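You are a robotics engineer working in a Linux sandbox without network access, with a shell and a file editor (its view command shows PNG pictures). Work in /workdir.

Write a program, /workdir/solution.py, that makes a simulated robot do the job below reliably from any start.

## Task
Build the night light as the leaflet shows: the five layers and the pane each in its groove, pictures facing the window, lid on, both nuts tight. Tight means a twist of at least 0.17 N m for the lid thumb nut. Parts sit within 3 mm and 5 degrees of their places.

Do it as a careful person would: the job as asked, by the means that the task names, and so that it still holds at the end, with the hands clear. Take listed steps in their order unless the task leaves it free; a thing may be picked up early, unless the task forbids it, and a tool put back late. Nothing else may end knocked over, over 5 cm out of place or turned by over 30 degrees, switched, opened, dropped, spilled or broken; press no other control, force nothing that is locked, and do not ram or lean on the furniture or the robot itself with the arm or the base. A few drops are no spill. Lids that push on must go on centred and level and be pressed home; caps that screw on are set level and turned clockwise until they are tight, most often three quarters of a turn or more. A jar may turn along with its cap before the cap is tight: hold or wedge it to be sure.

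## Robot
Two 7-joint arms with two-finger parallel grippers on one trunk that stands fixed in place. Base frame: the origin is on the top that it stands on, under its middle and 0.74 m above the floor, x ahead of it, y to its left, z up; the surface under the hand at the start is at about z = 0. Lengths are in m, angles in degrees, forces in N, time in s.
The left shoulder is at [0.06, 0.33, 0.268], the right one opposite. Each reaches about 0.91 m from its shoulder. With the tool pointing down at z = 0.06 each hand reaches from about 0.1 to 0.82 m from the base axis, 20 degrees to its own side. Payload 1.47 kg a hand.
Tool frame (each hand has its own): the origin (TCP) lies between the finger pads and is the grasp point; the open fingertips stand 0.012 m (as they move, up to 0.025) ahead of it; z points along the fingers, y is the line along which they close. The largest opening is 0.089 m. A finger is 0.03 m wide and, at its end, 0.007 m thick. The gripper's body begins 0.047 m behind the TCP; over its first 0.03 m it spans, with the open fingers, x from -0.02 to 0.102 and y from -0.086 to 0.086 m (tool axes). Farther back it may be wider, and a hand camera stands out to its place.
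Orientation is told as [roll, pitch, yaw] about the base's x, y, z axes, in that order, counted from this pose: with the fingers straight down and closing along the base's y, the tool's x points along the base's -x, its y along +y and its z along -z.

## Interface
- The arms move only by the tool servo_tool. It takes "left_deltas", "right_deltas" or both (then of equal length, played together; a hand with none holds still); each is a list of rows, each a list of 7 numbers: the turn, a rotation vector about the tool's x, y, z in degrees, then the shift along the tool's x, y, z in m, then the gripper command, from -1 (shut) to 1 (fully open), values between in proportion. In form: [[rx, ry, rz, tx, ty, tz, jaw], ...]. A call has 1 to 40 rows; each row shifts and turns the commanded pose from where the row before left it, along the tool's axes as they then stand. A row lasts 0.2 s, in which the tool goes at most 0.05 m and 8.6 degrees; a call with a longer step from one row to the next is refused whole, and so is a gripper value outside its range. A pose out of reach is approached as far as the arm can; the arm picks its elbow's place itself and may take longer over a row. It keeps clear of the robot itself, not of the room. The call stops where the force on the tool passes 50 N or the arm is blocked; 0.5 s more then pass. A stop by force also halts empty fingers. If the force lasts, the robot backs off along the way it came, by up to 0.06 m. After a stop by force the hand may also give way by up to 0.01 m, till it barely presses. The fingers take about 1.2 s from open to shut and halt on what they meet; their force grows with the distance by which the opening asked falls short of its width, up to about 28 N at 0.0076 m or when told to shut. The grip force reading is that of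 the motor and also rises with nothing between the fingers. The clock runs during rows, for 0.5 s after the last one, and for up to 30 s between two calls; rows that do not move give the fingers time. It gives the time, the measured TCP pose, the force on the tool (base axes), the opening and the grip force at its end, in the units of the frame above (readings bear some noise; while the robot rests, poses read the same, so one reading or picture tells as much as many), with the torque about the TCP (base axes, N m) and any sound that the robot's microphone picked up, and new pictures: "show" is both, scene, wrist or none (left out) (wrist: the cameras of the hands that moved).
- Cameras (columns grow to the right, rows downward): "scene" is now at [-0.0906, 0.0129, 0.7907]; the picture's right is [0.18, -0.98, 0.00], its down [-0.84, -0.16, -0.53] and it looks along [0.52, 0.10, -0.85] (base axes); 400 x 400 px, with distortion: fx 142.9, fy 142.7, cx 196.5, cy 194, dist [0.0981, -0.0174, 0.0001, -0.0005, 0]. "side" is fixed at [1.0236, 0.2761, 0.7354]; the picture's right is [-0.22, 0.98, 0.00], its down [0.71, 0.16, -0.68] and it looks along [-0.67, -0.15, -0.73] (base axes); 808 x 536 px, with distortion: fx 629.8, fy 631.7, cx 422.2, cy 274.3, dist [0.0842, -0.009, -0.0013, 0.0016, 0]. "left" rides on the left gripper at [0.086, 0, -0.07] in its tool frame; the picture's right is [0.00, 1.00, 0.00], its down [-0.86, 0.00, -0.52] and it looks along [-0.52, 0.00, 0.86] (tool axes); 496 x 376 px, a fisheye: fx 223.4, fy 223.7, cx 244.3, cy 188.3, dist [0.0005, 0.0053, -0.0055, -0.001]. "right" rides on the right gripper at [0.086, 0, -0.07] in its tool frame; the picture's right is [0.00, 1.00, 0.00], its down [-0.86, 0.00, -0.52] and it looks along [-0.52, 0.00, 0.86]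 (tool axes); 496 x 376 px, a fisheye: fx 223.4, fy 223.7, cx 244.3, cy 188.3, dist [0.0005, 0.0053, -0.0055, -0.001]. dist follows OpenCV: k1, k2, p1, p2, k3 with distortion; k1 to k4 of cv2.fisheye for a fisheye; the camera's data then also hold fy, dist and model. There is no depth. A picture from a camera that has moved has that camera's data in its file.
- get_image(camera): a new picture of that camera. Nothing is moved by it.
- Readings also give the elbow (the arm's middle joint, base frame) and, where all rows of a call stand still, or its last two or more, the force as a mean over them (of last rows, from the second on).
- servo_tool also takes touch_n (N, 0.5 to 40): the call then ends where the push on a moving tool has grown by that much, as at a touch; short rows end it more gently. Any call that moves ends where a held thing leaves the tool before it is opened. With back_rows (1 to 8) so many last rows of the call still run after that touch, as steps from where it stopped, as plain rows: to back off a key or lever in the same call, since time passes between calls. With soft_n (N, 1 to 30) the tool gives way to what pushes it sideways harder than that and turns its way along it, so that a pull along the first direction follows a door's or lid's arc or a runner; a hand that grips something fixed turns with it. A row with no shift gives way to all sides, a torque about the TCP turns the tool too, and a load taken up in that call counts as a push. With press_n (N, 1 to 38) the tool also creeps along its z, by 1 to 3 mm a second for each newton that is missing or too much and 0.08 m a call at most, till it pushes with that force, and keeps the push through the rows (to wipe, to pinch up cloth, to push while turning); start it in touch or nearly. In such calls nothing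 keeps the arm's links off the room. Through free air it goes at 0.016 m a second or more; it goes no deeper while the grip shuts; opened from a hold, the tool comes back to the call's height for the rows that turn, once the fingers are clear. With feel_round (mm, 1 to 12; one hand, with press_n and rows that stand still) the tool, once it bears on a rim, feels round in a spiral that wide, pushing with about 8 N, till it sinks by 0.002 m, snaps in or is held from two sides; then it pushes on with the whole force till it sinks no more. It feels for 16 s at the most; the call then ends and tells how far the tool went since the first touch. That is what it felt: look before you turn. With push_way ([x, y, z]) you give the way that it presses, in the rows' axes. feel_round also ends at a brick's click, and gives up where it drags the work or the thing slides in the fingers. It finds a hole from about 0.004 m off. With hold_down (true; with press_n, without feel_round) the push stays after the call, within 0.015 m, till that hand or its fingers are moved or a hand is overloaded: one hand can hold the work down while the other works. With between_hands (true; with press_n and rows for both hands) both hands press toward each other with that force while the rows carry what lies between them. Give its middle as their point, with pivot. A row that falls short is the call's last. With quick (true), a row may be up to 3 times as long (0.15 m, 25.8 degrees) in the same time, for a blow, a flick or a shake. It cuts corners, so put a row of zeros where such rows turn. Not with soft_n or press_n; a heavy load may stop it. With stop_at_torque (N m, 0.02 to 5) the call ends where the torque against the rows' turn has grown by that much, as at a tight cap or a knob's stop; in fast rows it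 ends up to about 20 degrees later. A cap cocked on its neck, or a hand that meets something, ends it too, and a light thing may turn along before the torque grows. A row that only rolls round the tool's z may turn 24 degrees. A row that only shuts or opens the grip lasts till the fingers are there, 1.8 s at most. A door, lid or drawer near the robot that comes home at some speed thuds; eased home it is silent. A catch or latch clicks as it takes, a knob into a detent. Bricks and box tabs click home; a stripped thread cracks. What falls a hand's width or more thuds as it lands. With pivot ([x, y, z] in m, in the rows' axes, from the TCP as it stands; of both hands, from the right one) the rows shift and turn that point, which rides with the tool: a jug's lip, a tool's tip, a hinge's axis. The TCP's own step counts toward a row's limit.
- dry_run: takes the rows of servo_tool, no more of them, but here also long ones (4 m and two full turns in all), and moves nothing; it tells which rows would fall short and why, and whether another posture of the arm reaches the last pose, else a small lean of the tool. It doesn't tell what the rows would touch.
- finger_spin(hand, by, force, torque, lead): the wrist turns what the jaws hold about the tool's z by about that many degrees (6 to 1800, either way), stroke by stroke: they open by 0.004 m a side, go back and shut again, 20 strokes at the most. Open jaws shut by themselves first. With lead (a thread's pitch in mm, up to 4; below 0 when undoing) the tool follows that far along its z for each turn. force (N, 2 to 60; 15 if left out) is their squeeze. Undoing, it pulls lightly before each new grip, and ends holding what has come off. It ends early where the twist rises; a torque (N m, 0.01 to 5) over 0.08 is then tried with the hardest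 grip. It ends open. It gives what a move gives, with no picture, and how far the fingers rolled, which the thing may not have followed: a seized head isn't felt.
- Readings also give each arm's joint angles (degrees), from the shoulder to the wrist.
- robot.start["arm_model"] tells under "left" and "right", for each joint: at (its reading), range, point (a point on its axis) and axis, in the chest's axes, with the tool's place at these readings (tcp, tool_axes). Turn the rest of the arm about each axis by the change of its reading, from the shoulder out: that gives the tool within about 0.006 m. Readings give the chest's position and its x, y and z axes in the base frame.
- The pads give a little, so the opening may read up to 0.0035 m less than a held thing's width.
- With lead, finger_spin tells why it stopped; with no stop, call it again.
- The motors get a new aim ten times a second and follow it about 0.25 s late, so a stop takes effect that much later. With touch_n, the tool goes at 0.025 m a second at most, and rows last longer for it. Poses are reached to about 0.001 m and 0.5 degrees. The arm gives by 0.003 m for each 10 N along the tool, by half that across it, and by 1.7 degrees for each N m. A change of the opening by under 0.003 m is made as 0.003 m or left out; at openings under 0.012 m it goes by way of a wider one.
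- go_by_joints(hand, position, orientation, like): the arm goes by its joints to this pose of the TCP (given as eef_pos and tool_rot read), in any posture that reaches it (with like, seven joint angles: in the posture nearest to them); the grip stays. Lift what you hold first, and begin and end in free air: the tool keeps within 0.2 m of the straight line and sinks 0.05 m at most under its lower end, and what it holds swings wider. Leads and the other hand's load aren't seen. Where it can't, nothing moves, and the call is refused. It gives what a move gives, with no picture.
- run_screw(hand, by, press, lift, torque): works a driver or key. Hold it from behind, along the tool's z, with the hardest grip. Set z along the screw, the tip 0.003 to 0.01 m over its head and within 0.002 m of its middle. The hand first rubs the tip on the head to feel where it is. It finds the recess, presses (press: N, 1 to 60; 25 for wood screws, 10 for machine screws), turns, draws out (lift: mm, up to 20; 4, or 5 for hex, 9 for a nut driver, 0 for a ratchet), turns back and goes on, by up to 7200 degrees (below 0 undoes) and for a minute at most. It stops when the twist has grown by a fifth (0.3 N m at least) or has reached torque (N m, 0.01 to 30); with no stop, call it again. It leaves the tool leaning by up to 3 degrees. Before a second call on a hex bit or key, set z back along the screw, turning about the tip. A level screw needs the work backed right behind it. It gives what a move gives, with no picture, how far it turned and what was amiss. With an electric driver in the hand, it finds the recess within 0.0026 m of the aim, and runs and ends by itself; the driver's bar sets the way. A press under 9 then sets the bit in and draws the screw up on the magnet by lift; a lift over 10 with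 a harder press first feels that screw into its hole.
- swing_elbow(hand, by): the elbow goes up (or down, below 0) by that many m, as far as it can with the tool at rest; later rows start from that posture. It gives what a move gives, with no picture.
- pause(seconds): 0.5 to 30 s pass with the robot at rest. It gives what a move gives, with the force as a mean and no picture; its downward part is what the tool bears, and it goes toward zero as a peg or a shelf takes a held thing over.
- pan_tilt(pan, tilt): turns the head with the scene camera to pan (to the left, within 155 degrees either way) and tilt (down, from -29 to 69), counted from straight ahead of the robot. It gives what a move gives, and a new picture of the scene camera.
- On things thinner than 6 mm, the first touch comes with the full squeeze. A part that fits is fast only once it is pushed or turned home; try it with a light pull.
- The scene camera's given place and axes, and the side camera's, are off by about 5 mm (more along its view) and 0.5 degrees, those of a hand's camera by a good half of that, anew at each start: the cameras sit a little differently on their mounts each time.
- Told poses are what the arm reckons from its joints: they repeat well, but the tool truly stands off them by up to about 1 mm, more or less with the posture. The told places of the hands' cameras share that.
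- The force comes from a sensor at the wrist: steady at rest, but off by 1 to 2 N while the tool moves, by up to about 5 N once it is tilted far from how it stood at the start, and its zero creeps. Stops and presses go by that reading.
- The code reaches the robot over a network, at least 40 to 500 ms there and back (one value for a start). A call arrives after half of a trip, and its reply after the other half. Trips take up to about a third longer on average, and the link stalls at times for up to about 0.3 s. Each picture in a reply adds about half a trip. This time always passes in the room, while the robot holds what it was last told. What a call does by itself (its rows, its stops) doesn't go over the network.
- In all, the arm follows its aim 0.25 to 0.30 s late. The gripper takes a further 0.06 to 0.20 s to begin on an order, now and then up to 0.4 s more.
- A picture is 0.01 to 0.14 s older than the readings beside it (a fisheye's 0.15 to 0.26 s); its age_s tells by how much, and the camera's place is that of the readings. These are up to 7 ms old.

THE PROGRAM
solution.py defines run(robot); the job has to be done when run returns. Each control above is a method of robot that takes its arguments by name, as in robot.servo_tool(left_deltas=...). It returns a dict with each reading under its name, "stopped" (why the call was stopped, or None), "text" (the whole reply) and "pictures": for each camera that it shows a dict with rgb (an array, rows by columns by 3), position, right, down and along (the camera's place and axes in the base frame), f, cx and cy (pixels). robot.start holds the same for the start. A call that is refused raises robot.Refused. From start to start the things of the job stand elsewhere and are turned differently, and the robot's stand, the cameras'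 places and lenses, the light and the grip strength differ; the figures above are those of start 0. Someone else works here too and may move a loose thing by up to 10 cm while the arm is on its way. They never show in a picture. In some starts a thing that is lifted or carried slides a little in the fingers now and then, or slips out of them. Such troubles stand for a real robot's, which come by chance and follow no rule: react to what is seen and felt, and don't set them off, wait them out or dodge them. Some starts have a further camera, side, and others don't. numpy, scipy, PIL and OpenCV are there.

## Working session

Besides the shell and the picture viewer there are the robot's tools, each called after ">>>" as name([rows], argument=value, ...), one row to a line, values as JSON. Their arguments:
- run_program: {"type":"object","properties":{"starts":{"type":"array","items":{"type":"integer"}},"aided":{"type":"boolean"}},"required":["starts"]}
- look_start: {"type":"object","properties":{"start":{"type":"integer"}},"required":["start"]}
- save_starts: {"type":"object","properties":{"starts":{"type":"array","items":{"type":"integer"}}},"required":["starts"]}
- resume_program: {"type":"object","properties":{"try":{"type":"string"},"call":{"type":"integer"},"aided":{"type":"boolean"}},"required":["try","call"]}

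Start 0 reads:
time_s: 0.0
left_eef_pos: [0.3415, 0.1921, 0.3693]
left_tool_rot: [0.0, 0.0, 0.0]
left_force: [0.0, 0.0, 0.0]
left_torque: [0.0, 0.0, 0.0]
left_grip_width: 0.0887
left_grip_force: 0.0
left_joint angles: [56.7, -34.2, -20.8, 122.0, -11.5, 90.3, -140.8]
left_elbow: [0.0072, 0.4439, 0.538]
right_eef_pos: [0.5108, -0.0794, 0.3833]
right_tool_rot: [0.0, 0.0, 0.0]
right_force: [0.0, 0.0, 0.0]
right_torque: [0.0, 0.0, 0.0]
right_grip_width: 0.0887
right_grip_force: 0.0
right_joint angles: [-1.9, 10.9, 36.0, 80.3, -6.3, 90.9, -146.5]
right_elbow: [0.1579, -0.302, 0.548]
chest position: [0.0, 0.0002, 0.2679]
chest axes: [[1.0, 0.0004, 0.0], [-0.0004, 1.0, 0.0], [0.0, 0.0, 1.0]]
head pan, tilt: [10.6, 58.2]
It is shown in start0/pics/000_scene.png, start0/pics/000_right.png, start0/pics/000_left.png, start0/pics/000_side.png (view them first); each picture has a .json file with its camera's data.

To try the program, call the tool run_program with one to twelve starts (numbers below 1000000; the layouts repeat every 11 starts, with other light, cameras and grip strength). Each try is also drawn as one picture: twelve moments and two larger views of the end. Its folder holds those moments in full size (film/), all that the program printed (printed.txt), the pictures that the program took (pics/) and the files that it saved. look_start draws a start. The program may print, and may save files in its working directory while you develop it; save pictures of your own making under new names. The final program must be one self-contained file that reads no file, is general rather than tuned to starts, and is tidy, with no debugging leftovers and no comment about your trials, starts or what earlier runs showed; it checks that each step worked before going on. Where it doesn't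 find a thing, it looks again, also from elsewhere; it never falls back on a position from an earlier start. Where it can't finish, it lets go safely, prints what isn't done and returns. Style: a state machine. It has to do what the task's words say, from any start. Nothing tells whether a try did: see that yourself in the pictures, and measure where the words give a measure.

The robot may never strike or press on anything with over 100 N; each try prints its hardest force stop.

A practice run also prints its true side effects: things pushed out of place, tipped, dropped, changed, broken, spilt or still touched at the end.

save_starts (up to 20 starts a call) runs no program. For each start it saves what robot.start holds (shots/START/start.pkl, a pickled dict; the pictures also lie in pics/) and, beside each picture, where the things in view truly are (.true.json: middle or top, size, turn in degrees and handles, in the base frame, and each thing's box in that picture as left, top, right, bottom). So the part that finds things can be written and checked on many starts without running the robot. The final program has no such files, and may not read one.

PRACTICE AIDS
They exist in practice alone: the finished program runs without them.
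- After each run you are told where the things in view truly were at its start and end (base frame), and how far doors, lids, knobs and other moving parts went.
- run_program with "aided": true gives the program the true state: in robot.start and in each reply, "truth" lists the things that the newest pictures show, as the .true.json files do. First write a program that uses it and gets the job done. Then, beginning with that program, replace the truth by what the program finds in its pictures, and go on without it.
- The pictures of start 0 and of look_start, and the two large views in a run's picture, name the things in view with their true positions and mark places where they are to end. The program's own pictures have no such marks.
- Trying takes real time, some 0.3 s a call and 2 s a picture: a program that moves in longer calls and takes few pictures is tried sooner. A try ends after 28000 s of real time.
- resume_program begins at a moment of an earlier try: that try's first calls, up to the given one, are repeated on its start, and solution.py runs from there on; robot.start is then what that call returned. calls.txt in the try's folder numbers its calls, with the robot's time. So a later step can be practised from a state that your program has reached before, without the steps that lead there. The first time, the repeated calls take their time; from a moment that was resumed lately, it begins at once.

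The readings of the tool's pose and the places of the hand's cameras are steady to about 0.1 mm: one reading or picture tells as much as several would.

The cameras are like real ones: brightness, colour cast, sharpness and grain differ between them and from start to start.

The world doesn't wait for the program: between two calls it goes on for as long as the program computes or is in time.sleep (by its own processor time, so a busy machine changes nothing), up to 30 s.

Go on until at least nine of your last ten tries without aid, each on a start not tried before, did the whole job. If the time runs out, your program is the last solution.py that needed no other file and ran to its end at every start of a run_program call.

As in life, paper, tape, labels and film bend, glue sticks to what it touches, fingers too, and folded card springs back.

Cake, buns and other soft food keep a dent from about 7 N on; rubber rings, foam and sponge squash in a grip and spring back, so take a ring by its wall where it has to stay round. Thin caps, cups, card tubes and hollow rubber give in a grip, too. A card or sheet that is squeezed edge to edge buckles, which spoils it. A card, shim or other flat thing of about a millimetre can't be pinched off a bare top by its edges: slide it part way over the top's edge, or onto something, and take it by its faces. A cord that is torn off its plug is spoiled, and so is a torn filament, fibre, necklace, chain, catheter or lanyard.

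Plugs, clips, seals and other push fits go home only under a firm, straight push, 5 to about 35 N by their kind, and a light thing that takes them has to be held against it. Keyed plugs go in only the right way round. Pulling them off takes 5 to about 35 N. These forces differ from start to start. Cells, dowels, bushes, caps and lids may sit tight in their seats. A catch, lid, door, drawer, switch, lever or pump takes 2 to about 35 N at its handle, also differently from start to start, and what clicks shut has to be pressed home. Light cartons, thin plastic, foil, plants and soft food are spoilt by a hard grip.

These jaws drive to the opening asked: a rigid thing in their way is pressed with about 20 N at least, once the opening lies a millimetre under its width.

```bash
cd /workdir; ls -laR . | head -50; cat start0/pics/*.json; nproc; free -g; python3 -V
```

```text
.:
total 16
drwxr-xr-x  4 agent agent 4096 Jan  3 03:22 .
drwxr-xr-x 22 root  root  4096 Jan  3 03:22 ..
drwxr-xr-x  2 agent agent 4096 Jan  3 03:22 pics
drwxr-xr-x  3 agent agent 4096 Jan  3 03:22 start0

./pics:
total 8
drwxr-xr-x 2 agent agent 4096 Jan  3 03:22 .
drwxr-xr-x 4 agent agent 4096 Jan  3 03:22 ..

./start0:
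total 12
drwxr-xr-x 3 agent agent 4096 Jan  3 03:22 .
drwxr-xr-x 4 agent agent 4096 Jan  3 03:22 ..
drwxr-xr-x 2 agent agent 4096 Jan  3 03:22 pics

./start0/pics:
total 1444
drwxr-xr-x 2 agent agent   4096 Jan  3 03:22 .
drwxr-xr-x 3 agent agent   4096 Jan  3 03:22 ..
-rw-r--r-- 1 agent agent    273 Jan  1  1970 000_left.json
-rw-r--r-- 1 agent agent 305878 Jan  1  1970 000_left.png
-rw-r--r-- 1 agent agent    272 Jan  1  1970 000_right.json
-rw-r--r-- 1 agent agent 292556 Jan  1  1970 000_right.png
-rw-r--r-- 1 agent agent    277 Jan  1  1970 000_scene.json
-rw-r--r-- 1 agent agent 258004 Jan  1  1970 000_scene.png
-rw-r--r-- 1 agent agent    275 Jan  1  1970 000_side.json
-rw-r--r-- 1 agent agent 590113 Jan  1  1970 000_side.png
{"position": [0.2544, 0.1918, 0.4391], "right": [-0.0005, 1.0, -0.0013], "down": [0.8548, 0.0011, 0.5189], "along": [0.5189, -0.0008, -0.8548], "f": 223.4, "cx": 244.3, "cy": 188.3, "fy": 223.7, "dist": [0.0005, 0.0053, -0.0055, -0.001], "model": "fisheye", "age_s": 0.222}{"position": [0.4246, -0.0801, 0.453], "right": [-0.0003, 1.0, -0.0002], "down": [0.8553, 0.0004, 0.5181], "along": [0.5181, -0.0001, -0.8553], "f": 223.4, "cx": 244.3, "cy": 188.3, "fy": 223.7, "dist": [0.0005, 0.0053, -0.0055, -0.001], "model": "fisheye", "age_s": 0.18}{"position": [-0.0906, 0.0129, 0.7907], "right": [0.1835, -0.983, 0.0], "down": [-0.8353, -0.1559, -0.5272], "along": [0.5183, 0.0967, -0.8497], "f": 142.9, "cx": 196.5, "cy": 194.0, "fy": 142.7, "dist": [0.0981, -0.0174, 0.0001, -0.0005, 0], "model": "radial", "age_s": 0.038}{"position": [1.0236, 0.2761, 0.7354], "right": [-0.2197, 0.9756, 0.0], "down": [0.7112, 0.1602, -0.6845], "along": [-0.6677, -0.1504, -0.729], "f": 629.8, "cx": 422.2, "cy": 274.3, "fy": 631.7, "dist": [0.0842, -0.009, -0.0013, 0.0016,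 0], "model": "radial", "age_s": 0.044}2
               total        used        free      shared  buff/cache   available
Mem:               3           0           3           0           0           3
Swap:              0           0           0
Python 3.13.15
```

View /workdir/start0/pics/000_scene.png

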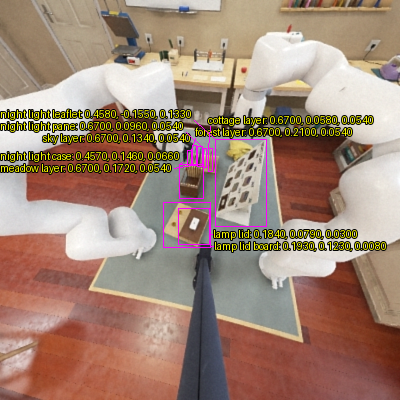

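View /workdir/start0/pics/000_right.png

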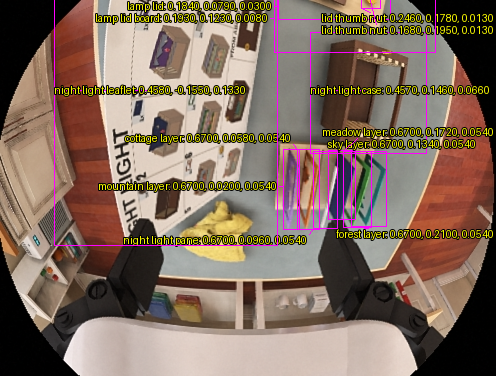

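View /workdir/start0/pics/000_left.png

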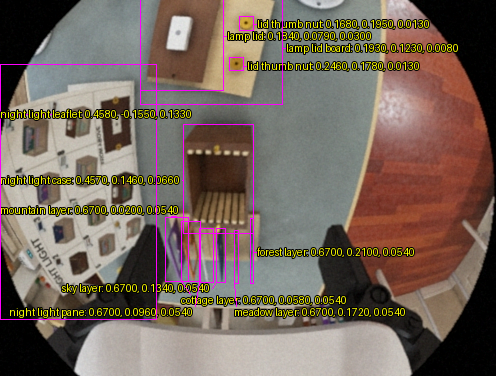

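View /workdir/start0/pics/000_side.png

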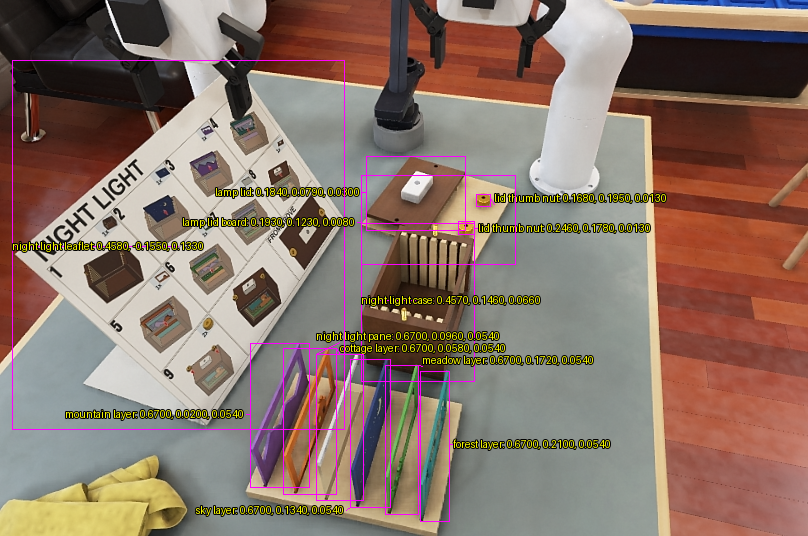

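>>> save_starts(starts=[0,1,2,3,4,5,6,7,8,9,10,11,12,13,14,15,16,17,18,19])

```text
shots/0: start.pkl, pics/000_scene.true.json, pics/000_right.true.json, pics/000_left.true.json, pics/000_side.true.json
shots/1: start.pkl, pics/000_scene.true.json, pics/000_right.true.json, pics/000_left.true.json, pics/000_side.true.json
shots/2: start.pkl, pics/000_scene.true.json, pics/000_right.true.json, pics/000_left.true.json, pics/000_side.true.json
shots/3: start.pkl, pics/000_scene.true.json, pics/000_right.true.json, pics/000_left.true.json, pics/000_side.true.json
shots/4: start.pkl, pics/000_scene.true.json, pics/000_right.true.json, pics/000_left.true.json, pics/000_side.true.json
shots/5: start.pkl, pics/000_scene.true.json, pics/000_right.true.json, pics/000_left.true.json, pics/000_side.true.json
shots/6: start.pkl, pics/000_scene.true.json, pics/000_right.true.json, pics/000_left.true.json, pics/000_side.true.json
shots/7: start.pkl, pics/000_scene.true.json, pics/000_right.true.json, pics/000_left.true.json, pics/000_side.true.json
shots/8: start.pkl, pics/000_scene.true.json, pics/000_right.true.json, pics/000_left.true.json, pics/000_side.true.json
shots/9: start.pkl, pics/000_scene.true.json, pics/000_right.true.json, pics/000_left.true.json, pics/000_side.true.json
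shots/10: start.pkl, pics/000_scene.true.json, pics/000_right.true.json, pics/000_left.true.json, pics/000_side.true.json
shots/11: start.pkl, pics/000_scene.true.json, pics/000_right.true.json, pics/000_left.true.json, pics/000_side.true.json
shots/12: start.pkl, pics/000_scene.true.json, pics/000_right.true.json, pics/000_left.true.json, pics/000_side.true.json
shots/13: start.pkl, pics/000_scene.true.json, pics/000_right.true.json, pics/000_left.true.json, pics/000_side.true.json
shots/14: start.pkl, pics/000_scene.true.json, pics/000_right.true.json, pics/000_left.true.json, pics/000_side.true.json
shots/15: start.pkl, pics/000_scene.true.json, pics/000_right.true.json, pics/000_left.true.json, pics/000_side.true.json
shots/16: start.pkl, pics/000_scene.true.json, pics/000_right.true.json, pics/000_left.true.json, pics/000_side.true.json
shots/17: start.pkl, pics/000_scene.true.json, pics/000_right.true.json, pics/000_left.true.json, pics/000_side.true.json
start 18: the simulator could not run this start; take another
shots/19: start.pkl, pics/000_scene.true.json, pics/000_right.true.json, pics/000_left.true.json, pics/000_side.true.json
```

```bash
cd /workdir; ls shots/0/pics shots/1/pics; cat shots/0/pics/000_side.true.json; python3 -c "
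import pickle
s=pickle.load(open('shots/0/start.pkl','rb'))
for k,v in s.items():
    if k=='pictures':
        for c,p in v.items(): print(c,{a:(b.shape if a=='rgb' else b) for a,b in p.items()})
    else: print(k,repr(v))
"; pip list 2>/dev/null
```

```text
shots/0/pics:
000_left.json
000_left.png
000_left.true.json
000_right.json
000_right.png
000_right.true.json
000_scene.json
000_scene.png
000_scene.true.json
000_side.json
000_side.png
000_side.true.json

shots/1/pics:
000_left.json
000_left.png
000_left.true.json
000_right.json
000_right.png
000_right.true.json
000_scene.json
000_scene.png
000_scene.true.json
000_side.json
000_side.png
000_side.true.json
{"time_s": 0.0, "things": [{"name": "night light case", "centre": [0.457, 0.146, 0.066], "size": [0.176, 0.112, 0.132], "yaw": 177.0, "tilt": 0, "foot_top_z": [0.0, 0.132], "box": [361, 223, 474, 381]}, {"name": "sky layer", "centre": [0.67, 0.134, 0.054], "size": [0.146, 0.003, 0.099], "yaw": -180.0, "tilt": 0, "foot_top_z": [0.004, 0.103], "box": [350, 359, 390, 507]}, {"name": "mountain layer", "centre": [0.67, 0.02, 0.054], "size": [0.146, 0.003, 0.099], "yaw": -180.0, "tilt": 0, "foot_top_z": [0.004, 0.103], "box": [250, 343, 309, 487]}, {"name": "forest layer", "centre": [0.67, 0.21, 0.054], "size": [0.146, 0.003, 0.099], "yaw": -180.0, "tilt": 0, "foot_top_z": [0.004, 0.103], "box": [420, 371, 449, 521]}, {"name": "cottage layer", "centre": [0.67, 0.058, 0.054], "size": [0.146, 0.003, 0.099], "yaw": -180.0, "tilt": 0, "foot_top_z": [0.004, 0.103], "box": [283, 348, 336, 494]}, {"name": "meadow layer", "centre": [0.67, 0.172, 0.054], "size": [0.146, 0.003, 0.099], "yaw": -180.0, "tilt": 0, "foot_top_z": [0.004, 0.103], "box": [385, 365, 418, 514]}, {"name": "night light pane", "centre": [0.67, 0.096, 0.054],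 "size": [0.146, 0.003, 0.099], "yaw": -180.0, "tilt": 0, "foot_top_z": [0.004, 0.103], "box": [316, 354, 363, 500]}, {"name": "lamp lid", "centre": [0.184, 0.079, 0.03], "size": [0.176, 0.112, 0.028], "yaw": 168.0, "tilt": 0, "foot_top_z": [0.016, 0.044], "box": [366, 156, 465, 230]}, {"name": "lid thumb nut", "centre": [0.246, 0.178, 0.013], "size": [0.025, 0.025, 0.013], "yaw": 78.0, "tilt": 0, "foot_top_z": [0.006, 0.019], "box": [458, 221, 474, 234]}, {"name": "lid thumb nut", "centre": [0.168, 0.195, 0.013], "size": [0.025, 0.025, 0.013], "yaw": 78.0, "tilt": 0, "foot_top_z": [0.006, 0.019], "box": [476, 194, 490, 206]}, {"name": "night light leaflet", "centre": [0.458, -0.155, 0.133], "size": [0.42, 0.193, 0.265], "yaw": 172.0, "tilt": 0, "foot_top_z": [0.0, 0.265], "box": [12, 60, 344, 429]}, {"name": "lamp lid board", "centre": [0.193, 0.123, 0.008], "size": [0.2, 0.21, 0.016], "yaw": 168.0, "tilt": 0, "foot_top_z": [0.0, 0.016], "box": [361, 175, 515, 264]}]}stopped None
text 'time_s: 0.0\nleft_eef_pos: [0.3415, 0.1921, 0.3693]\nleft_tool_rot: [0.0, 0.0, 0.0]\nleft_force: [0.0, 0.0, 0.0]\nleft_torque: [0.0, 0.0, 0.0]\nleft_grip_width: 0.0887\nleft_grip_force: 0.0\nleft_joint angles: [56.7, -34.2, -20.8, 122.0, -11.5, 90.3, -140.8]\nleft_elbow: [0.0072, 0.4439, 0.538]\nright_eef_pos: [0.5108, -0.0794, 0.3833]\nright_tool_rot: [0.0, 0.0, 0.0]\nright_force: [0.0, 0.0, 0.0]\nright_torque: [0.0, 0.0, 0.0]\nright_grip_width: 0.0887\nright_grip_force: 0.0\nright_joint angles: [-1.9, 10.9, 36.0, 80.3, -6.3, 90.9, -146.5]\nright_elbow: [0.1579, -0.302, 0.548]\nchest position: [0.0, 0.0002, 0.2679]\nchest axes: [[1.0, 0.0004, 0.0], [-0.0004, 1.0, 0.0], [0.0, 0.0, 1.0]]\nhead pan, tilt: [10.6, 58.2]'
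time_s 0.0
left_eef_pos [0.3415, 0.1921, 0.3693]
left_tool_rot [0.0, 0.0, 0.0]
left_force [0.0, 0.0, 0.0]
left_torque [0.0, 0.0, 0.0]
left_grip_width 0.0887
left_grip_force 0.0
left_joint angles [56.7, -34.2, -20.8, 122.0, -11.5, 90.3, -140.8]
left_elbow [0.0072, 0.4439, 0.538]
right_eef_pos [0.5108, -0.0794, 0.3833]
right_tool_rot [0.0, 0.0, 0.0]
right_force [0.0, 0.0, 0.0]
right_torque [0.0, 0.0, 0.0]
right_grip_width 0.0887
right_grip_force 0.0
right_joint angles [-1.9, 10.9, 36.0, 80.3, -6.3, 90.9, -146.5]
right_elbow [0.1579, -0.302, 0.548]
chest position [0.0, 0.0002, 0.2679]
chest axes [[1.0, 0.0004, 0.0], [-0.0004, 1.0, 0.0], [0.0, 0.0, 1.0]]
head pan, tilt [10.6, 58.2]
scene {'position': array([-0.0906,  0.0129,  0.7907]), 'right': array([ 0.1835, -0.983 ,  0.    ]), 'down': array([-0.8353, -0.1559, -0.5272]), 'along': array([ 0.5183,  0.0967, -0.8497]), 'f': 142.9, 'cx': 196.5, 'cy': 194.0, 'fy': 142.7, 'dist': array([ 0.0981, -0.0174,  0.0001, -0.0005,  0.    ]), 'model': 'radial', 'age_s': 0.038, 'rgb': (400, 400, 3)}
right {'position': array([ 0.4246, -0.0801,  0.453 ]), 'right': array([-3.e-04,  1.e+00, -2.e-04]), 'down': array([8.553e-01, 4.000e-04, 5.181e-01]), 'along': array([ 5.181e-01, -1.000e-04, -8.553e-01]), 'f': 223.4, 'cx': 244.3, 'cy': 188.3, 'fy': 223.7, 'dist': array([ 0.0005,  0.0053, -0.0055, -0.001 ]), 'model': 'fisheye', 'age_s': 0.18, 'rgb': (376, 496, 3)}
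left {'position': array([0.2544, 0.1918, 0.4391]), 'right': array([-5.0e-04,  1.0e+00, -1.3e-03]), 'down': array([0.8548, 0.0011, 0.5189]), 'along': array([ 5.189e-01, -8.000e-04, -8.548e-01]), 'f': 223.4, 'cx': 244.3, 'cy': 188.3, 'fy': 223.7, 'dist': array([ 0.0005,  0.0053, -0.0055, -0.001 ]), 'model': 'fisheye', 'age_s': 0.222, 'rgb': (376, 496, 3)}
side {'position': array([1.0236, 0.2761, 0.7354]), 'right': array([-0.2197,  0.9756,  0.    ]), 'down': array([ 0.7112,  0.1602, -0.6845]), 'along': array([-0.6677, -0.1504, -0.729 ]), 'f': 629.8, 'cx': 422.2, 'cy': 274.3, 'fy': 631.7, 'dist': array([ 0.0842, -0.009 , -0.0013,  0.0016,  0.    ]), 'model': 'radial', 'age_s': 0.044, 'rgb': (536, 808, 3)}
arm_model {'left': {'at': [56.73, -34.16, -20.84, 122.01, -11.5, 90.32, -140.84], 'range': [[-175.0, 175.0], [-116.0, 118.0], [-175.0, 175.0], [-3.0, 181.0], [-175.0, 175.0], [-95.0, 178.0], [-175.0, 175.0]], 'point': [[0.06, 0.33, 0.0], [0.06, 0.33, 0.0], [-0.0303, 0.4675, 0.2425], [0.0076, 0.4438, 0.27], [0.2826, 0.2398, 0.3482], [0.2826, 0.2398, 0.3482], [0.3415, 0.1917, 0.2512]], 'axis': [[0.0, 0.0, -1.0], [0.8361, 0.5487, 0.0], [0.308, -0.4694, -0.8275], [0.6199, 0.7588, -0.1997], [-0.7753, 0.6316, -0.0064], [0.6316, 0.7753, -0.0003], [-0.0004, 0.0007, 1.0]], 'slides': [False, False, False, False, False, False, False], 'tcp': [0.3416, 0.1916, 0.1014], 'tool_axes': [[-1.0, 0.0002, -0.0004], [0.0002, 1.0, -0.0007], [0.0004, -0.0007, -1.0]]}, 'right': {'at': [-1.93, 10.86, 35.96, 80.29, -6.33, 90.91, -146.54], 'range': [[-175.0, 175.0], [-116.0, 118.0], [-175.0, 175.0], [-3.0, 181.0], [-175.0, 175.0], [-95.0, 178.0], [-175.0, 175.0]], 'point': [[0.06, -0.33, 0.0], [0.06, -0.33, 0.0], [0.1152, -0.3319, 0.2878], [0.1579, -0.3025, 0.2798], [0.4474, -0.1215, 0.3621], [0.4474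, -0.1215, 0.3621], [0.5108, -0.0797, 0.265]], 'axis': [[0.0, 0.0, 1.0], [0.0337, 0.9994, 0.0], [0.1882, -0.0063, 0.9821], [-0.5491, 0.8284, 0.1106], [0.8344, 0.551, 0.0154], [-0.5511, 0.8344, 0.0003], [-0.0006, 0.0, -1.0]], 'slides': [False, False, False, False, False, False, False], 'tcp': [0.5107, -0.0797, 0.1152], 'tool_axes': [[-1.0, 0.0003, 0.0006], [0.0003, 1.0, 0.0], [-0.0006, 0.0, -1.0]]}}
```

```bash
cd /workdir; for s in 0 1 2 3 4 5 6 7 8 9 10 11 12 13; do echo "== $s $(ls shots/$s/pics/*.png | xargs -n1 basename | tr '\n' ' ')"; python3 - <<E
import json,glob,pickle
T={}
for f in glob.glob('shots/$s/pics/*.true.json'):
    for t in json.load(open(f))['things']:
        T[(t['name'],tuple(t['centre']))]=t
for k in sorted(T): t=T[k]; print('  ',t['name'],t['centre'],t['size'],t['yaw'],t['tilt'],t['foot_top_z'])
s=pickle.load(open('shots/$s/start.pkl','rb'))
print('  ',s['left_eef_pos'],s['left_tool_rot'],s['right_eef_pos'],s['right_tool_rot'],s['head pan, tilt'],s['chest position'])
E
done
```

```text
== 0 000_left.png 000_right.png 000_scene.png 000_side.png 
   cottage layer [0.67, 0.058, 0.054] [0.146, 0.003, 0.099] -180.0 0 [0.004, 0.103]
   forest layer [0.67, 0.21, 0.054] [0.146, 0.003, 0.099] -180.0 0 [0.004, 0.103]
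   lamp lid [0.184, 0.079, 0.03] [0.176, 0.112, 0.028] 168.0 0 [0.016, 0.044]
   lamp lid board [0.193, 0.123, 0.008] [0.2, 0.21, 0.016] 168.0 0 [0.0, 0.016]
   lid thumb nut [0.168, 0.195, 0.013] [0.025, 0.025, 0.013] 78.0 0 [0.006, 0.019]
   lid thumb nut [0.246, 0.178, 0.013] [0.025, 0.025, 0.013] 78.0 0 [0.006, 0.019]
   meadow layer [0.67, 0.172, 0.054] [0.146, 0.003, 0.099] -180.0 0 [0.004, 0.103]
   mountain layer [0.67, 0.02, 0.054] [0.146, 0.003, 0.099] -180.0 0 [0.004, 0.103]
   night light case [0.457, 0.146, 0.066] [0.176, 0.112, 0.132] 177.0 0 [0.0, 0.132]
   night light leaflet [0.458, -0.155, 0.133] [0.42, 0.193, 0.265] 172.0 0 [0.0, 0.265]
   night light pane [0.67, 0.096, 0.054] [0.146, 0.003, 0.099] -180.0 0 [0.004, 0.103]
   sky layer [0.67, 0.134, 0.054] [0.146, 0.003, 0.099] -180.0 0 [0.004, 0.103]
   [0.3415, 0.1921, 0.3693] [0.0, 0.0, 0.0] [0.5108, -0.0794, 0.3833] [0.0, 0.0, 0.0] [10.6, 58.2] [0.0, 0.0002, 0.2679]
== 1 000_left.png 000_right.png 000_scene.png 000_side.png 
   cottage layer [0.666, 0.062, 0.054] [0.146, 0.003, 0.099] -179.0 0 [0.004, 0.103]
   forest layer [0.664, 0.214, 0.054] [0.146, 0.003, 0.099] -179.0 0 [0.004, 0.103]
   lamp lid [0.222, 0.099, 0.03] [0.176, 0.112, 0.028] -179.0 0 [0.016, 0.044]
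   lamp lid board [0.221, 0.144, 0.008] [0.2, 0.21, 0.016] -179.0 0 [0.0, 0.016]
   layer rack [0.665, 0.119, 0.008] [0.17, 0.23, 0.016] -179.0 0 [0.0, 0.016]
   lid thumb nut [0.181, 0.208, 0.013] [0.025, 0.025, 0.013] 91.0 0 [0.006, 0.019]
   lid thumb nut [0.261, 0.209, 0.013] [0.025, 0.025, 0.013] 91.0 0 [0.006, 0.019]
   meadow layer [0.664, 0.176, 0.054] [0.146, 0.003, 0.099] -179.0 0 [0.004, 0.103]
   mountain layer [0.667, 0.024, 0.054] [0.146, 0.003, 0.099] -179.0 0 [0.004, 0.103]
   night light case [0.439, 0.173, 0.066] [0.176, 0.112, 0.132] -179.0 0 [0.0, 0.132]
   night light leaflet [0.32, -0.144, 0.133] [0.42, 0.193, 0.265] 171.0 0 [0.0, 0.265]
   night light pane [0.666, 0.1, 0.054] [0.146, 0.003, 0.099] -179.0 0 [0.004, 0.103]
   sky layer [0.665, 0.138, 0.054] [0.146, 0.003, 0.099] -179.0 0 [0.004, 0.103]
   [0.3903, 0.2484, 0.3247] [0.0, 0.0, 0.0] [0.3855, -0.07, 0.3434] [0.0, 0.0, 0.0] [17.5, 54.3] [-0.0001, 0.0, 0.2679]
== 2 000_left.png 000_right.png 000_scene.png 000_side.png 
   cottage layer [0.67, 0.058, 0.054] [0.146, 0.003, 0.099] 180.0 0 [0.004, 0.103]
   forest layer [0.67, 0.21, 0.054] [0.146, 0.003, 0.099] 180.0 0 [0.004, 0.103]
   lamp lid [0.166, 0.101, 0.03] [0.176, 0.112, 0.028] 169.0 0 [0.016, 0.044]
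   lamp lid board [0.175, 0.145, 0.008] [0.2, 0.21, 0.016] 169.0 0 [0.0, 0.016]
   lid thumb nut [0.148, 0.217, 0.013] [0.025, 0.025, 0.013] 79.0 0 [0.006, 0.019]
   lid thumb nut [0.226, 0.201, 0.013] [0.025, 0.025, 0.013] 79.0 0 [0.006, 0.019]
   meadow layer [0.67, 0.172, 0.054] [0.146, 0.003, 0.099] 180.0 0 [0.004, 0.103]
   mountain layer [0.67, 0.02, 0.054] [0.146, 0.003, 0.099] -180.0 0 [0.004, 0.103]
   night light case [0.456, 0.124, 0.066] [0.176, 0.112, 0.132] 165.0 0 [0.0, 0.132]
   night light leaflet [0.355, -0.159, 0.133] [0.42, 0.193, 0.265] 167.0 0 [0.0, 0.265]
   night light pane [0.67, 0.096, 0.054] [0.146, 0.003, 0.099] 180.0 0 [0.004, 0.103]
   sky layer [0.67, 0.134, 0.054] [0.146, 0.003, 0.099] 180.0 0 [0.004, 0.103]
   [0.3156, 0.2322, 0.3882] [0.0, 0.0, 0.0] [0.3743, -0.116, 0.3804] [0.0, 0.0, 0.0] [18.9, 59.3] [0.0002, 0.0001, 0.268]
== 3 000_left.png 000_right.png 000_scene.png 000_side.png 
   cottage layer [0.671, 0.062, 0.054] [0.146, 0.003, 0.099] -179.0 0 [0.004, 0.103]
   forest layer [0.668, 0.214, 0.054] [0.146, 0.003, 0.099] -179.0 0 [0.004, 0.103]
   lamp lid [0.24, 0.124, 0.03] [0.176, 0.112, 0.028] -174.0 0 [0.016, 0.044]
   lamp lid board [0.235, 0.169, 0.008] [0.2, 0.21, 0.016] -174.0 0 [0.0, 0.016]
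   layer rack [0.67, 0.119, 0.008] [0.17, 0.23, 0.016] -179.0 0 [0.0, 0.016]
   lid thumb nut [0.189, 0.229, 0.013] [0.025, 0.025, 0.013] 96.0 0 [0.006, 0.019]
   lid thumb nut [0.268, 0.238, 0.013] [0.025, 0.025, 0.013] 96.0 0 [0.006, 0.019]
   meadow layer [0.669, 0.176, 0.054] [0.146, 0.003, 0.099] -179.0 0 [0.004, 0.103]
   mountain layer [0.672, 0.024, 0.054] [0.146, 0.003, 0.099] -179.0 0 [0.004, 0.103]
   night light case [0.462, 0.128, 0.066] [0.176, 0.112, 0.132] -162.0 0 [0.0, 0.132]
   night light leaflet [0.419, -0.147, 0.133] [0.42, 0.193, 0.265] -177.0 0 [0.0, 0.265]
   night light pane [0.671, 0.1, 0.054] [0.146, 0.003, 0.099] -179.0 0 [0.004, 0.103]
   sky layer [0.67, 0.138, 0.054] [0.146, 0.003, 0.099] -179.0 0 [0.004, 0.103]
   [0.3819, 0.2616, 0.302] [0.0, 0.0, 0.1] [0.3811, -0.091, 0.3591] [0.0, 0.0, 0.0] [10.6, 54.7] [-0.0001, -0.0001, 0.2679]
== 4 000_left.png 000_right.png 000_scene.png 000_side.png 
   cottage layer [0.67, 0.058, 0.054] [0.146, 0.003, 0.099] -180.0 0 [0.004, 0.103]
   forest layer [0.67, 0.21, 0.054] [0.146, 0.003, 0.099] -180.0 0 [0.004, 0.103]
   lamp lid [0.206, 0.102, 0.03] [0.176, 0.112, 0.028] -171.0 0 [0.016, 0.044]
   lamp lid board [0.199, 0.147, 0.008] [0.2, 0.21, 0.016] -171.0 0 [0.0, 0.016]
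   lid thumb nut [0.149, 0.204, 0.013] [0.025, 0.025, 0.013] 99.0 0 [0.006, 0.019]
   lid thumb nut [0.228, 0.217, 0.013] [0.025, 0.025, 0.013] 99.0 0 [0.006, 0.019]
   meadow layer [0.67, 0.172, 0.054] [0.146, 0.003, 0.099] -180.0 0 [0.004, 0.103]
   mountain layer [0.67, 0.02, 0.054] [0.146, 0.003, 0.099] -180.0 0 [0.004, 0.103]
   night light case [0.453, 0.132, 0.066] [0.176, 0.112, 0.132] 150.0 0 [0.0, 0.132]
   night light leaflet [0.423, -0.163, 0.133] [0.42, 0.193, 0.265] -179.0 0 [0.0, 0.265]
   night light pane [0.67, 0.096, 0.054] [0.146, 0.003, 0.099] -180.0 0 [0.004, 0.103]
   sky layer [0.67, 0.134, 0.054] [0.146, 0.003, 0.099] -180.0 0 [0.004, 0.103]
   [0.3191, 0.2268, 0.3805] [0.0, 0.0, 0.0] [0.4555, -0.0814, 0.3743] [-0.1, 0.0, 0.1] [6.5, 51.6] [0.0001, -0.0, 0.2679]
== 5 000_left.png 000_right.png 000_scene.png 000_side.png 
   cottage layer [0.67, 0.058, 0.054] [0.146, 0.003, 0.099] -180.0 0 [0.004, 0.103]
   forest layer [0.67, 0.21, 0.054] [0.146, 0.003, 0.099] -180.0 0 [0.004, 0.103]
   lamp lid [0.18, 0.068, 0.03] [0.176, 0.112, 0.028] 171.0 0 [0.016, 0.044]
   lamp lid board [0.187, 0.112, 0.008] [0.2, 0.21, 0.016] 171.0 0 [0.0, 0.016]
   layer rack [0.67, 0.115, 0.008] [0.17, 0.23, 0.016] -180.0 0 [0.0, 0.016]
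   lid thumb nut [0.157, 0.182, 0.013] [0.025, 0.025, 0.013] 81.0 0 [0.006, 0.019]
   lid thumb nut [0.236, 0.17, 0.013] [0.025, 0.025, 0.013] 81.0 0 [0.006, 0.019]
   meadow layer [0.67, 0.172, 0.054] [0.146, 0.003, 0.099] -180.0 0 [0.004, 0.103]
   mountain layer [0.67, 0.02, 0.054] [0.146, 0.003, 0.099] -180.0 0 [0.004, 0.103]
   night light case [0.449, 0.146, 0.066] [0.176, 0.112, 0.132] -167.0 0 [0.0, 0.132]
   night light leaflet [0.495, -0.162, 0.133] [0.42, 0.193, 0.265] 171.0 0 [0.0, 0.265]
   night light pane [0.67, 0.096, 0.054] [0.146, 0.003, 0.099] -180.0 0 [0.004, 0.103]
   sky layer [0.67, 0.134, 0.054] [0.146, 0.003, 0.099] -180.0 0 [0.004, 0.103]
== 6 000_left.png 000_right.png 000_scene.png 000_side.png 
   cottage layer [0.67, 0.058, 0.054] [0.146, 0.003, 0.099] 180.0 0 [0.004, 0.103]
   forest layer [0.67, 0.21, 0.054] [0.146, 0.003, 0.099] 180.0 0 [0.004, 0.103]
   lamp lid [0.229, 0.093, 0.03] [0.176, 0.112, 0.028] -165.0 0 [0.016, 0.044]
   lamp lid board [0.218, 0.136, 0.008] [0.2, 0.21, 0.016] -165.0 0 [0.0, 0.016]
   lid thumb nut [0.162, 0.189, 0.013] [0.025, 0.025, 0.013] 105.0 0 [0.006, 0.019]
   lid thumb nut [0.24, 0.209, 0.013] [0.025, 0.025, 0.013] 105.0 0 [0.006, 0.019]
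   meadow layer [0.67, 0.172, 0.054] [0.146, 0.003, 0.099] 180.0 0 [0.004, 0.103]
   mountain layer [0.67, 0.02, 0.054] [0.146, 0.003, 0.099] -180.0 0 [0.004, 0.103]
   night light case [0.457, 0.167, 0.066] [0.176, 0.112, 0.132] 176.0 0 [0.0, 0.132]
   night light leaflet [0.401, -0.157, 0.133] [0.42, 0.193, 0.265] 179.0 0 [0.0, 0.265]
   night light pane [0.67, 0.096, 0.054] [0.146, 0.003, 0.099] 180.0 0 [0.004, 0.103]
   sky layer [0.67, 0.134, 0.054] [0.146, 0.003, 0.099] 180.0 0 [0.004, 0.103]
   [0.3583, 0.2934, 0.3223] [-0.1, 0.2, 0.2] [0.318, -0.0361, 0.3674] [0.0, 0.0, 0.0] [6.6, 56.9] [-0.0, -0.0001, 0.268]
== 7 000_left.png 000_right.png 000_scene.png 000_side.png 
   cottage layer [0.67, 0.058, 0.054] [0.146, 0.003, 0.099] -180.0 0 [0.004, 0.103]
   forest layer [0.67, 0.21, 0.054] [0.146, 0.003, 0.099] -180.0 0 [0.004, 0.103]
   lamp lid [0.182, 0.103, 0.03] [0.176, 0.112, 0.028] 166.0 0 [0.016, 0.044]
   lamp lid board [0.193, 0.147, 0.008] [0.2, 0.21, 0.016] 166.0 0 [0.0, 0.016]
   lid thumb nut [0.169, 0.22, 0.013] [0.025, 0.025, 0.013] 76.0 0 [0.006, 0.019]
   lid thumb nut [0.247, 0.201, 0.013] [0.025, 0.025, 0.013] 76.0 0 [0.006, 0.019]
   meadow layer [0.67, 0.172, 0.054] [0.146, 0.003, 0.099] -180.0 0 [0.004, 0.103]
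   mountain layer [0.67, 0.02, 0.054] [0.146, 0.003, 0.099] -180.0 0 [0.004, 0.103]
   night light case [0.435, 0.118, 0.066] [0.176, 0.112, 0.132] 178.0 0 [0.0, 0.132]
   night light leaflet [0.407, -0.156, 0.133] [0.42, 0.193, 0.265] -179.0 0 [0.0, 0.265]
   night light pane [0.67, 0.096, 0.054] [0.146, 0.003, 0.099] -180.0 0 [0.004, 0.103]
   sky layer [0.67, 0.134, 0.054] [0.146, 0.003, 0.099] -180.0 0 [0.004, 0.103]
   [0.3328, 0.2066, 0.353] [0.0, 0.0, 0.0] [0.3827, -0.0824, 0.3379] [0.0, 0.0, 0.0] [8.2, 58.4] [0.0, -0.0, 0.2679]
== 8 000_left.png 000_right.png 000_scene.png 000_side.png 
   cottage layer [0.658, 0.055, 0.054] [0.146, 0.003, 0.099] -176.0 0 [0.004, 0.103]
   forest layer [0.646, 0.206, 0.054] [0.146, 0.003, 0.099] -176.0 0 [0.004, 0.103]
   lamp lid [0.192, 0.085, 0.03] [0.176, 0.112, 0.028] 168.0 0 [0.016, 0.044]
   lamp lid board [0.202, 0.129, 0.008] [0.2, 0.21, 0.016] 168.0 0 [0.0, 0.016]
   layer rack [0.653, 0.112, 0.008] [0.17, 0.23, 0.016] -176.0 0 [0.0, 0.016]
   lid thumb nut [0.177, 0.201, 0.013] [0.025, 0.025, 0.013] 78.0 0 [0.006, 0.019]
   lid thumb nut [0.255, 0.184, 0.013] [0.025, 0.025, 0.013] 78.0 0 [0.006, 0.019]
   meadow layer [0.649, 0.168, 0.054] [0.146, 0.003, 0.099] -176.0 0 [0.004, 0.103]
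   mountain layer [0.661, 0.017, 0.054] [0.146, 0.003, 0.099] -176.0 0 [0.004, 0.103]
   night light case [0.446, 0.155, 0.066] [0.176, 0.112, 0.132] -167.0 0 [0.0, 0.132]
   night light leaflet [0.381, -0.151, 0.133] [0.42, 0.193, 0.265] -179.0 0 [0.0, 0.265]
   night light pane [0.655, 0.093, 0.054] [0.146, 0.003, 0.099] -176.0 0 [0.004, 0.103]
   sky layer [0.652, 0.13, 0.054] [0.146, 0.003, 0.099] -176.0 0 [0.004, 0.103]
   [0.3316, 0.2082, 0.3829] [0.1, 0.0, 0.0] [0.4601, -0.0503, 0.3488] [0.0, 0.0, 0.0] [14.8, 58.5] [0.0, 0.0, 0.2678]
== 9 000_left.png 000_right.png 000_scene.png 000_side.png 
   cottage layer [0.67, 0.058, 0.054] [0.146, 0.003, 0.099] 180.0 0 [0.004, 0.103]
   forest layer [0.67, 0.21, 0.054] [0.146, 0.003, 0.099] 180.0 0 [0.004, 0.103]
   lamp lid [0.183, 0.108, 0.03] [0.176, 0.112, 0.028] 173.0 0 [0.016, 0.044]
   lamp lid board [0.189, 0.152, 0.008] [0.2, 0.21, 0.016] 173.0 0 [0.0, 0.016]
   lid thumb nut [0.158, 0.222, 0.013] [0.025, 0.025, 0.013] 83.0 0 [0.006, 0.019]
   lid thumb nut [0.237, 0.212, 0.013] [0.025, 0.025, 0.013] 83.0 0 [0.006, 0.019]
   meadow layer [0.67, 0.172, 0.054] [0.146, 0.003, 0.099] 180.0 0 [0.004, 0.103]
   mountain layer [0.67, 0.02, 0.054] [0.146, 0.003, 0.099] -180.0 0 [0.004, 0.103]
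   night light case [0.451, 0.111, 0.066] [0.176, 0.112, 0.132] 155.0 0 [0.0, 0.132]
   night light leaflet [0.307, -0.126, 0.133] [0.42, 0.193, 0.265] 178.0 0 [0.0, 0.265]
   night light pane [0.67, 0.096, 0.054] [0.146, 0.003, 0.099] 180.0 0 [0.004, 0.103]
   sky layer [0.67, 0.134, 0.054] [0.146, 0.003, 0.099] 180.0 0 [0.004, 0.103]
   [0.3639, 0.2859, 0.3143] [0.0, 0.0, 0.0] [0.3824, -0.083, 0.2993] [0.0, 0.0, 0.0] [9.3, 58.2] [-0.0001, -0.0002, 0.268]
== 10 000_left.png 000_right.png 000_scene.png 000_side.png 
   cottage layer [0.67, 0.058, 0.054] [0.146, 0.003, 0.099] 180.0 0 [0.004, 0.103]
   forest layer [0.67, 0.21, 0.054] [0.146, 0.003, 0.099] 180.0 0 [0.004, 0.103]
   lamp lid [0.185, 0.081, 0.03] [0.176, 0.112, 0.028] 168.0 0 [0.016, 0.044]
   lamp lid board [0.195, 0.125, 0.008] [0.2, 0.21, 0.016] 168.0 0 [0.0, 0.016]
   layer rack [0.67, 0.115, 0.008] [0.17, 0.23, 0.016] 180.0 0 [0.0, 0.016]
   lid thumb nut [0.169, 0.197, 0.013] [0.025, 0.025, 0.013] 78.0 0 [0.006, 0.019]
   lid thumb nut [0.248, 0.18, 0.013] [0.025, 0.025, 0.013] 78.0 0 [0.006, 0.019]
   meadow layer [0.67, 0.172, 0.054] [0.146, 0.003, 0.099] 180.0 0 [0.004, 0.103]
   mountain layer [0.67, 0.02, 0.054] [0.146, 0.003, 0.099] -180.0 0 [0.004, 0.103]
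   night light case [0.432, 0.175, 0.066] [0.176, 0.112, 0.132] -179.0 0 [0.0, 0.132]
   night light leaflet [0.495, -0.138, 0.133] [0.42, 0.193, 0.265] 173.0 0 [0.0, 0.265]
   night light pane [0.67, 0.096, 0.054] [0.146, 0.003, 0.099] 180.0 0 [0.004, 0.103]
   sky layer [0.67, 0.134, 0.054] [0.146, 0.003, 0.099] 180.0 0 [0.004, 0.103]
   [0.3825, 0.2604, 0.3182] [0.0, 0.1, 0.0] [0.3846, -0.0739, 0.2949] [0.0, 0.0, 0.0] [8.0, 58.5] [0.0001, 0.0, 0.2678]
== 11 000_left.png 000_right.png 000_scene.png 000_side.png 
   cottage layer [0.67, 0.058, 0.054] [0.146, 0.003, 0.099] 180.0 0 [0.004, 0.103]
   forest layer [0.67, 0.21, 0.054] [0.146, 0.003, 0.099] 180.0 0 [0.004, 0.103]
   lamp lid [0.184, 0.079, 0.03] [0.176, 0.112, 0.028] 167.0 0 [0.016, 0.044]
   lamp lid board [0.193, 0.123, 0.008] [0.2, 0.21, 0.016] 167.0 0 [0.0, 0.016]
   layer rack [0.67, 0.115, 0.008] [0.17, 0.23, 0.016] 180.0 0 [0.0, 0.016]
   lid thumb nut [0.168, 0.195, 0.013] [0.025, 0.025, 0.013] 77.0 0 [0.006, 0.019]
   lid thumb nut [0.247, 0.178, 0.013] [0.025, 0.025, 0.013] 77.0 0 [0.006, 0.019]
   meadow layer [0.67, 0.172, 0.054] [0.146, 0.003, 0.099] 180.0 0 [0.004, 0.103]
   mountain layer [0.67, 0.02, 0.054] [0.146, 0.003, 0.099] -180.0 0 [0.004, 0.103]
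   night light case [0.457, 0.146, 0.066] [0.176, 0.112, 0.132] 177.0 0 [0.0, 0.132]
   night light leaflet [0.458, -0.155, 0.133] [0.42, 0.193, 0.265] 172.0 0 [0.0, 0.265]
   night light pane [0.67, 0.096, 0.054] [0.146, 0.003, 0.099] 180.0 0 [0.004, 0.103]
   sky layer [0.67, 0.134, 0.054] [0.146, 0.003, 0.099] 180.0 0 [0.004, 0.103]
   [0.3989, 0.2346, 0.2873] [0.1, 0.0, 0.0] [0.3837, -0.0776, 0.3338] [0.0, 0.0, 0.0] [16.9, 58.1] [0.0001, 0.0, 0.2682]
== 12 000_left.png 000_right.png 000_scene.png 000_side.png 
   cottage layer [0.666, 0.062, 0.054] [0.146, 0.003, 0.099] -179.0 0 [0.004, 0.103]
   forest layer [0.664, 0.214, 0.054] [0.146, 0.003, 0.099] -179.0 0 [0.004, 0.103]
   lamp lid [0.222, 0.099, 0.03] [0.176, 0.112, 0.028] -179.0 0 [0.016, 0.044]
   lamp lid board [0.221, 0.144, 0.008] [0.2, 0.21, 0.016] -179.0 0 [0.0, 0.016]
   layer rack [0.665, 0.119, 0.008] [0.17, 0.23, 0.016] -179.0 0 [0.0, 0.016]
   lid thumb nut [0.181, 0.208, 0.013] [0.025, 0.025, 0.013] 91.0 0 [0.006, 0.019]
   lid thumb nut [0.261, 0.209, 0.013] [0.025, 0.025, 0.013] 91.0 0 [0.006, 0.019]
   meadow layer [0.664, 0.176, 0.054] [0.146, 0.003, 0.099] -179.0 0 [0.004, 0.103]
   mountain layer [0.667, 0.024, 0.054] [0.146, 0.003, 0.099] -179.0 0 [0.004, 0.103]
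   night light case [0.439, 0.173, 0.066] [0.176, 0.112, 0.132] -179.0 0 [0.0, 0.132]
   night light leaflet [0.32, -0.144, 0.133] [0.42, 0.193, 0.265] 171.0 0 [0.0, 0.265]
   night light pane [0.666, 0.1, 0.054] [0.146, 0.003, 0.099] -179.0 0 [0.004, 0.103]
   sky layer [0.665, 0.138, 0.054] [0.146, 0.003, 0.099] -179.0 0 [0.004, 0.103]
   [0.3634, 0.2864, 0.3463] [0.0, 0.0, 0.0] [0.3906, -0.029, 0.3162] [0.1, 0.1, -0.1] [18.3, 57.3] [-0.0, 0.0002, 0.2681]
== 13 000_left.png 000_right.png 000_scene.png 000_side.png 
   cottage layer [0.67, 0.058, 0.054] [0.146, 0.003, 0.099] -180.0 0 [0.004, 0.103]
   forest layer [0.67, 0.21, 0.054] [0.146, 0.003, 0.099] -180.0 0 [0.004, 0.103]
   lamp lid [0.166, 0.101, 0.03] [0.176, 0.112, 0.028] 169.0 0 [0.016, 0.044]
   lamp lid board [0.175, 0.145, 0.008] [0.2, 0.21, 0.016] 169.0 0 [0.0, 0.016]
   layer rack [0.67, 0.115, 0.008] [0.17, 0.23, 0.016] -180.0 0 [0.0, 0.016]
   lid thumb nut [0.148, 0.217, 0.013] [0.025, 0.025, 0.013] 79.0 0 [0.006, 0.019]
   lid thumb nut [0.226, 0.201, 0.013] [0.025, 0.025, 0.013] 79.0 0 [0.006, 0.019]
   meadow layer [0.67, 0.172, 0.054] [0.146, 0.003, 0.099] -180.0 0 [0.004, 0.103]
   mountain layer [0.67, 0.02, 0.054] [0.146, 0.003, 0.099] -180.0 0 [0.004, 0.103]
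   night light case [0.456, 0.124, 0.066] [0.176, 0.112, 0.132] 165.0 0 [0.0, 0.132]
   night light leaflet [0.355, -0.159, 0.133] [0.42, 0.193, 0.265] 167.0 0 [0.0, 0.265]
   night light pane [0.67, 0.096, 0.054] [0.146, 0.003, 0.099] -180.0 0 [0.004, 0.103]
   sky layer [0.67, 0.134, 0.054] [0.146, 0.003, 0.099] -180.0 0 [0.004, 0.103]
   [0.371, 0.277, 0.3034] [0.0, -0.1, 0.0] [0.3889, -0.0496, 0.309] [0.0, 0.0, 0.0] [18.0, 58.9] [-0.0001, -0.0002, 0.2678]Traceback (most recent call last):
  File "<stdin>", line 6, in <module>
KeyError: 'size'
```

```bash
cd /workdir; python3 -c "
import cv2,numpy as np
ims=[]
for s in range(12):
    im=cv2.imread(f'shots/{s}/pics/000_side.png')
    print(s,None if im is None else im.shape, [cv2.imread(f'shots/{s}/pics/000_{c}.png').shape for c in ['scene','left','right']])
    ims.append(cv2.resize(im,(600,400)) if im is not None else np.zeros((400,600,3),np.uint8))
cv2.imwrite('m_side.png',np.vstack([np.hstack(ims[i*3:i*3+3]) for i in range(4)]))
ims=[cv2.resize(cv2.imread(f'shots/{s}/pics/000_scene.png'),(450,450)) for s in range(12)]
cv2.imwrite('m_scene.png',np.vstack([np.hstack(ims[i*4:i*4+4]) for i in range(3)]))
"; python3 -c "import cv2,scipy,numpy;print(cv2.__version__,scipy.__version__,numpy.__version__)"; which gcc g++ cc; python3 -c "import matplotlib" ; python3 -c "import torch"; python3 -c "import sklearn"
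```

```text
0 (536, 808, 3) [(400, 400, 3), (376, 496, 3), (376, 496, 3)]
1 (536, 808, 3) [(400, 400, 3), (376, 496, 3), (376, 496, 3)]
2 (536, 808, 3) [(400, 400, 3), (376, 496, 3), (376, 496, 3)]
3 (536, 808, 3) [(400, 400, 3), (376, 496, 3), (376, 496, 3)]
4 (536, 808, 3) [(400, 400, 3), (376, 496, 3), (376, 496, 3)]
5 (536, 808, 3) [(400, 400, 3), (376, 496, 3), (376, 496, 3)]
6 (536, 808, 3) [(400, 400, 3), (376, 496, 3), (376, 496, 3)]
7 (536, 808, 3) [(400, 400, 3), (376, 496, 3), (376, 496, 3)]
8 (536, 808, 3) [(400, 400, 3), (376, 496, 3), (376, 496, 3)]
9 (536, 808, 3) [(400, 400, 3), (376, 496, 3), (376, 496, 3)]
10 (536, 808, 3) [(400, 400, 3), (376, 496, 3), (376, 496, 3)]
11 (536, 808, 3) [(400, 400, 3), (376, 496, 3), (376, 496, 3)]
4.12.0 1.16.1 2.3.5which: no gcc in (/usr/local/sbin:/usr/local/bin:/usr/sbin:/usr/bin:/sbin:/bin)
which: no g++ in (/usr/local/sbin:/usr/local/bin:/usr/sbin:/usr/bin:/sbin:/bin)
which: no cc in (/usr/local/sbin:/usr/local/bin:/usr/sbin:/usr/bin:/sbin:/bin)
Traceback (most recent call last):
  File "<string>", line 1, in <module>
    import matplotlib
ModuleNotFoundError: No module named 'matplotlib'
Traceback (most recent call last):
  File "<string>", line 1, in <module>
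    import torch
ModuleNotFoundError: No module named 'torch'
Traceback (most recent call last):
  File "<string>", line 1, in <module>
    import sklearn
ModuleNotFoundError: No module named 'sklearn'
```

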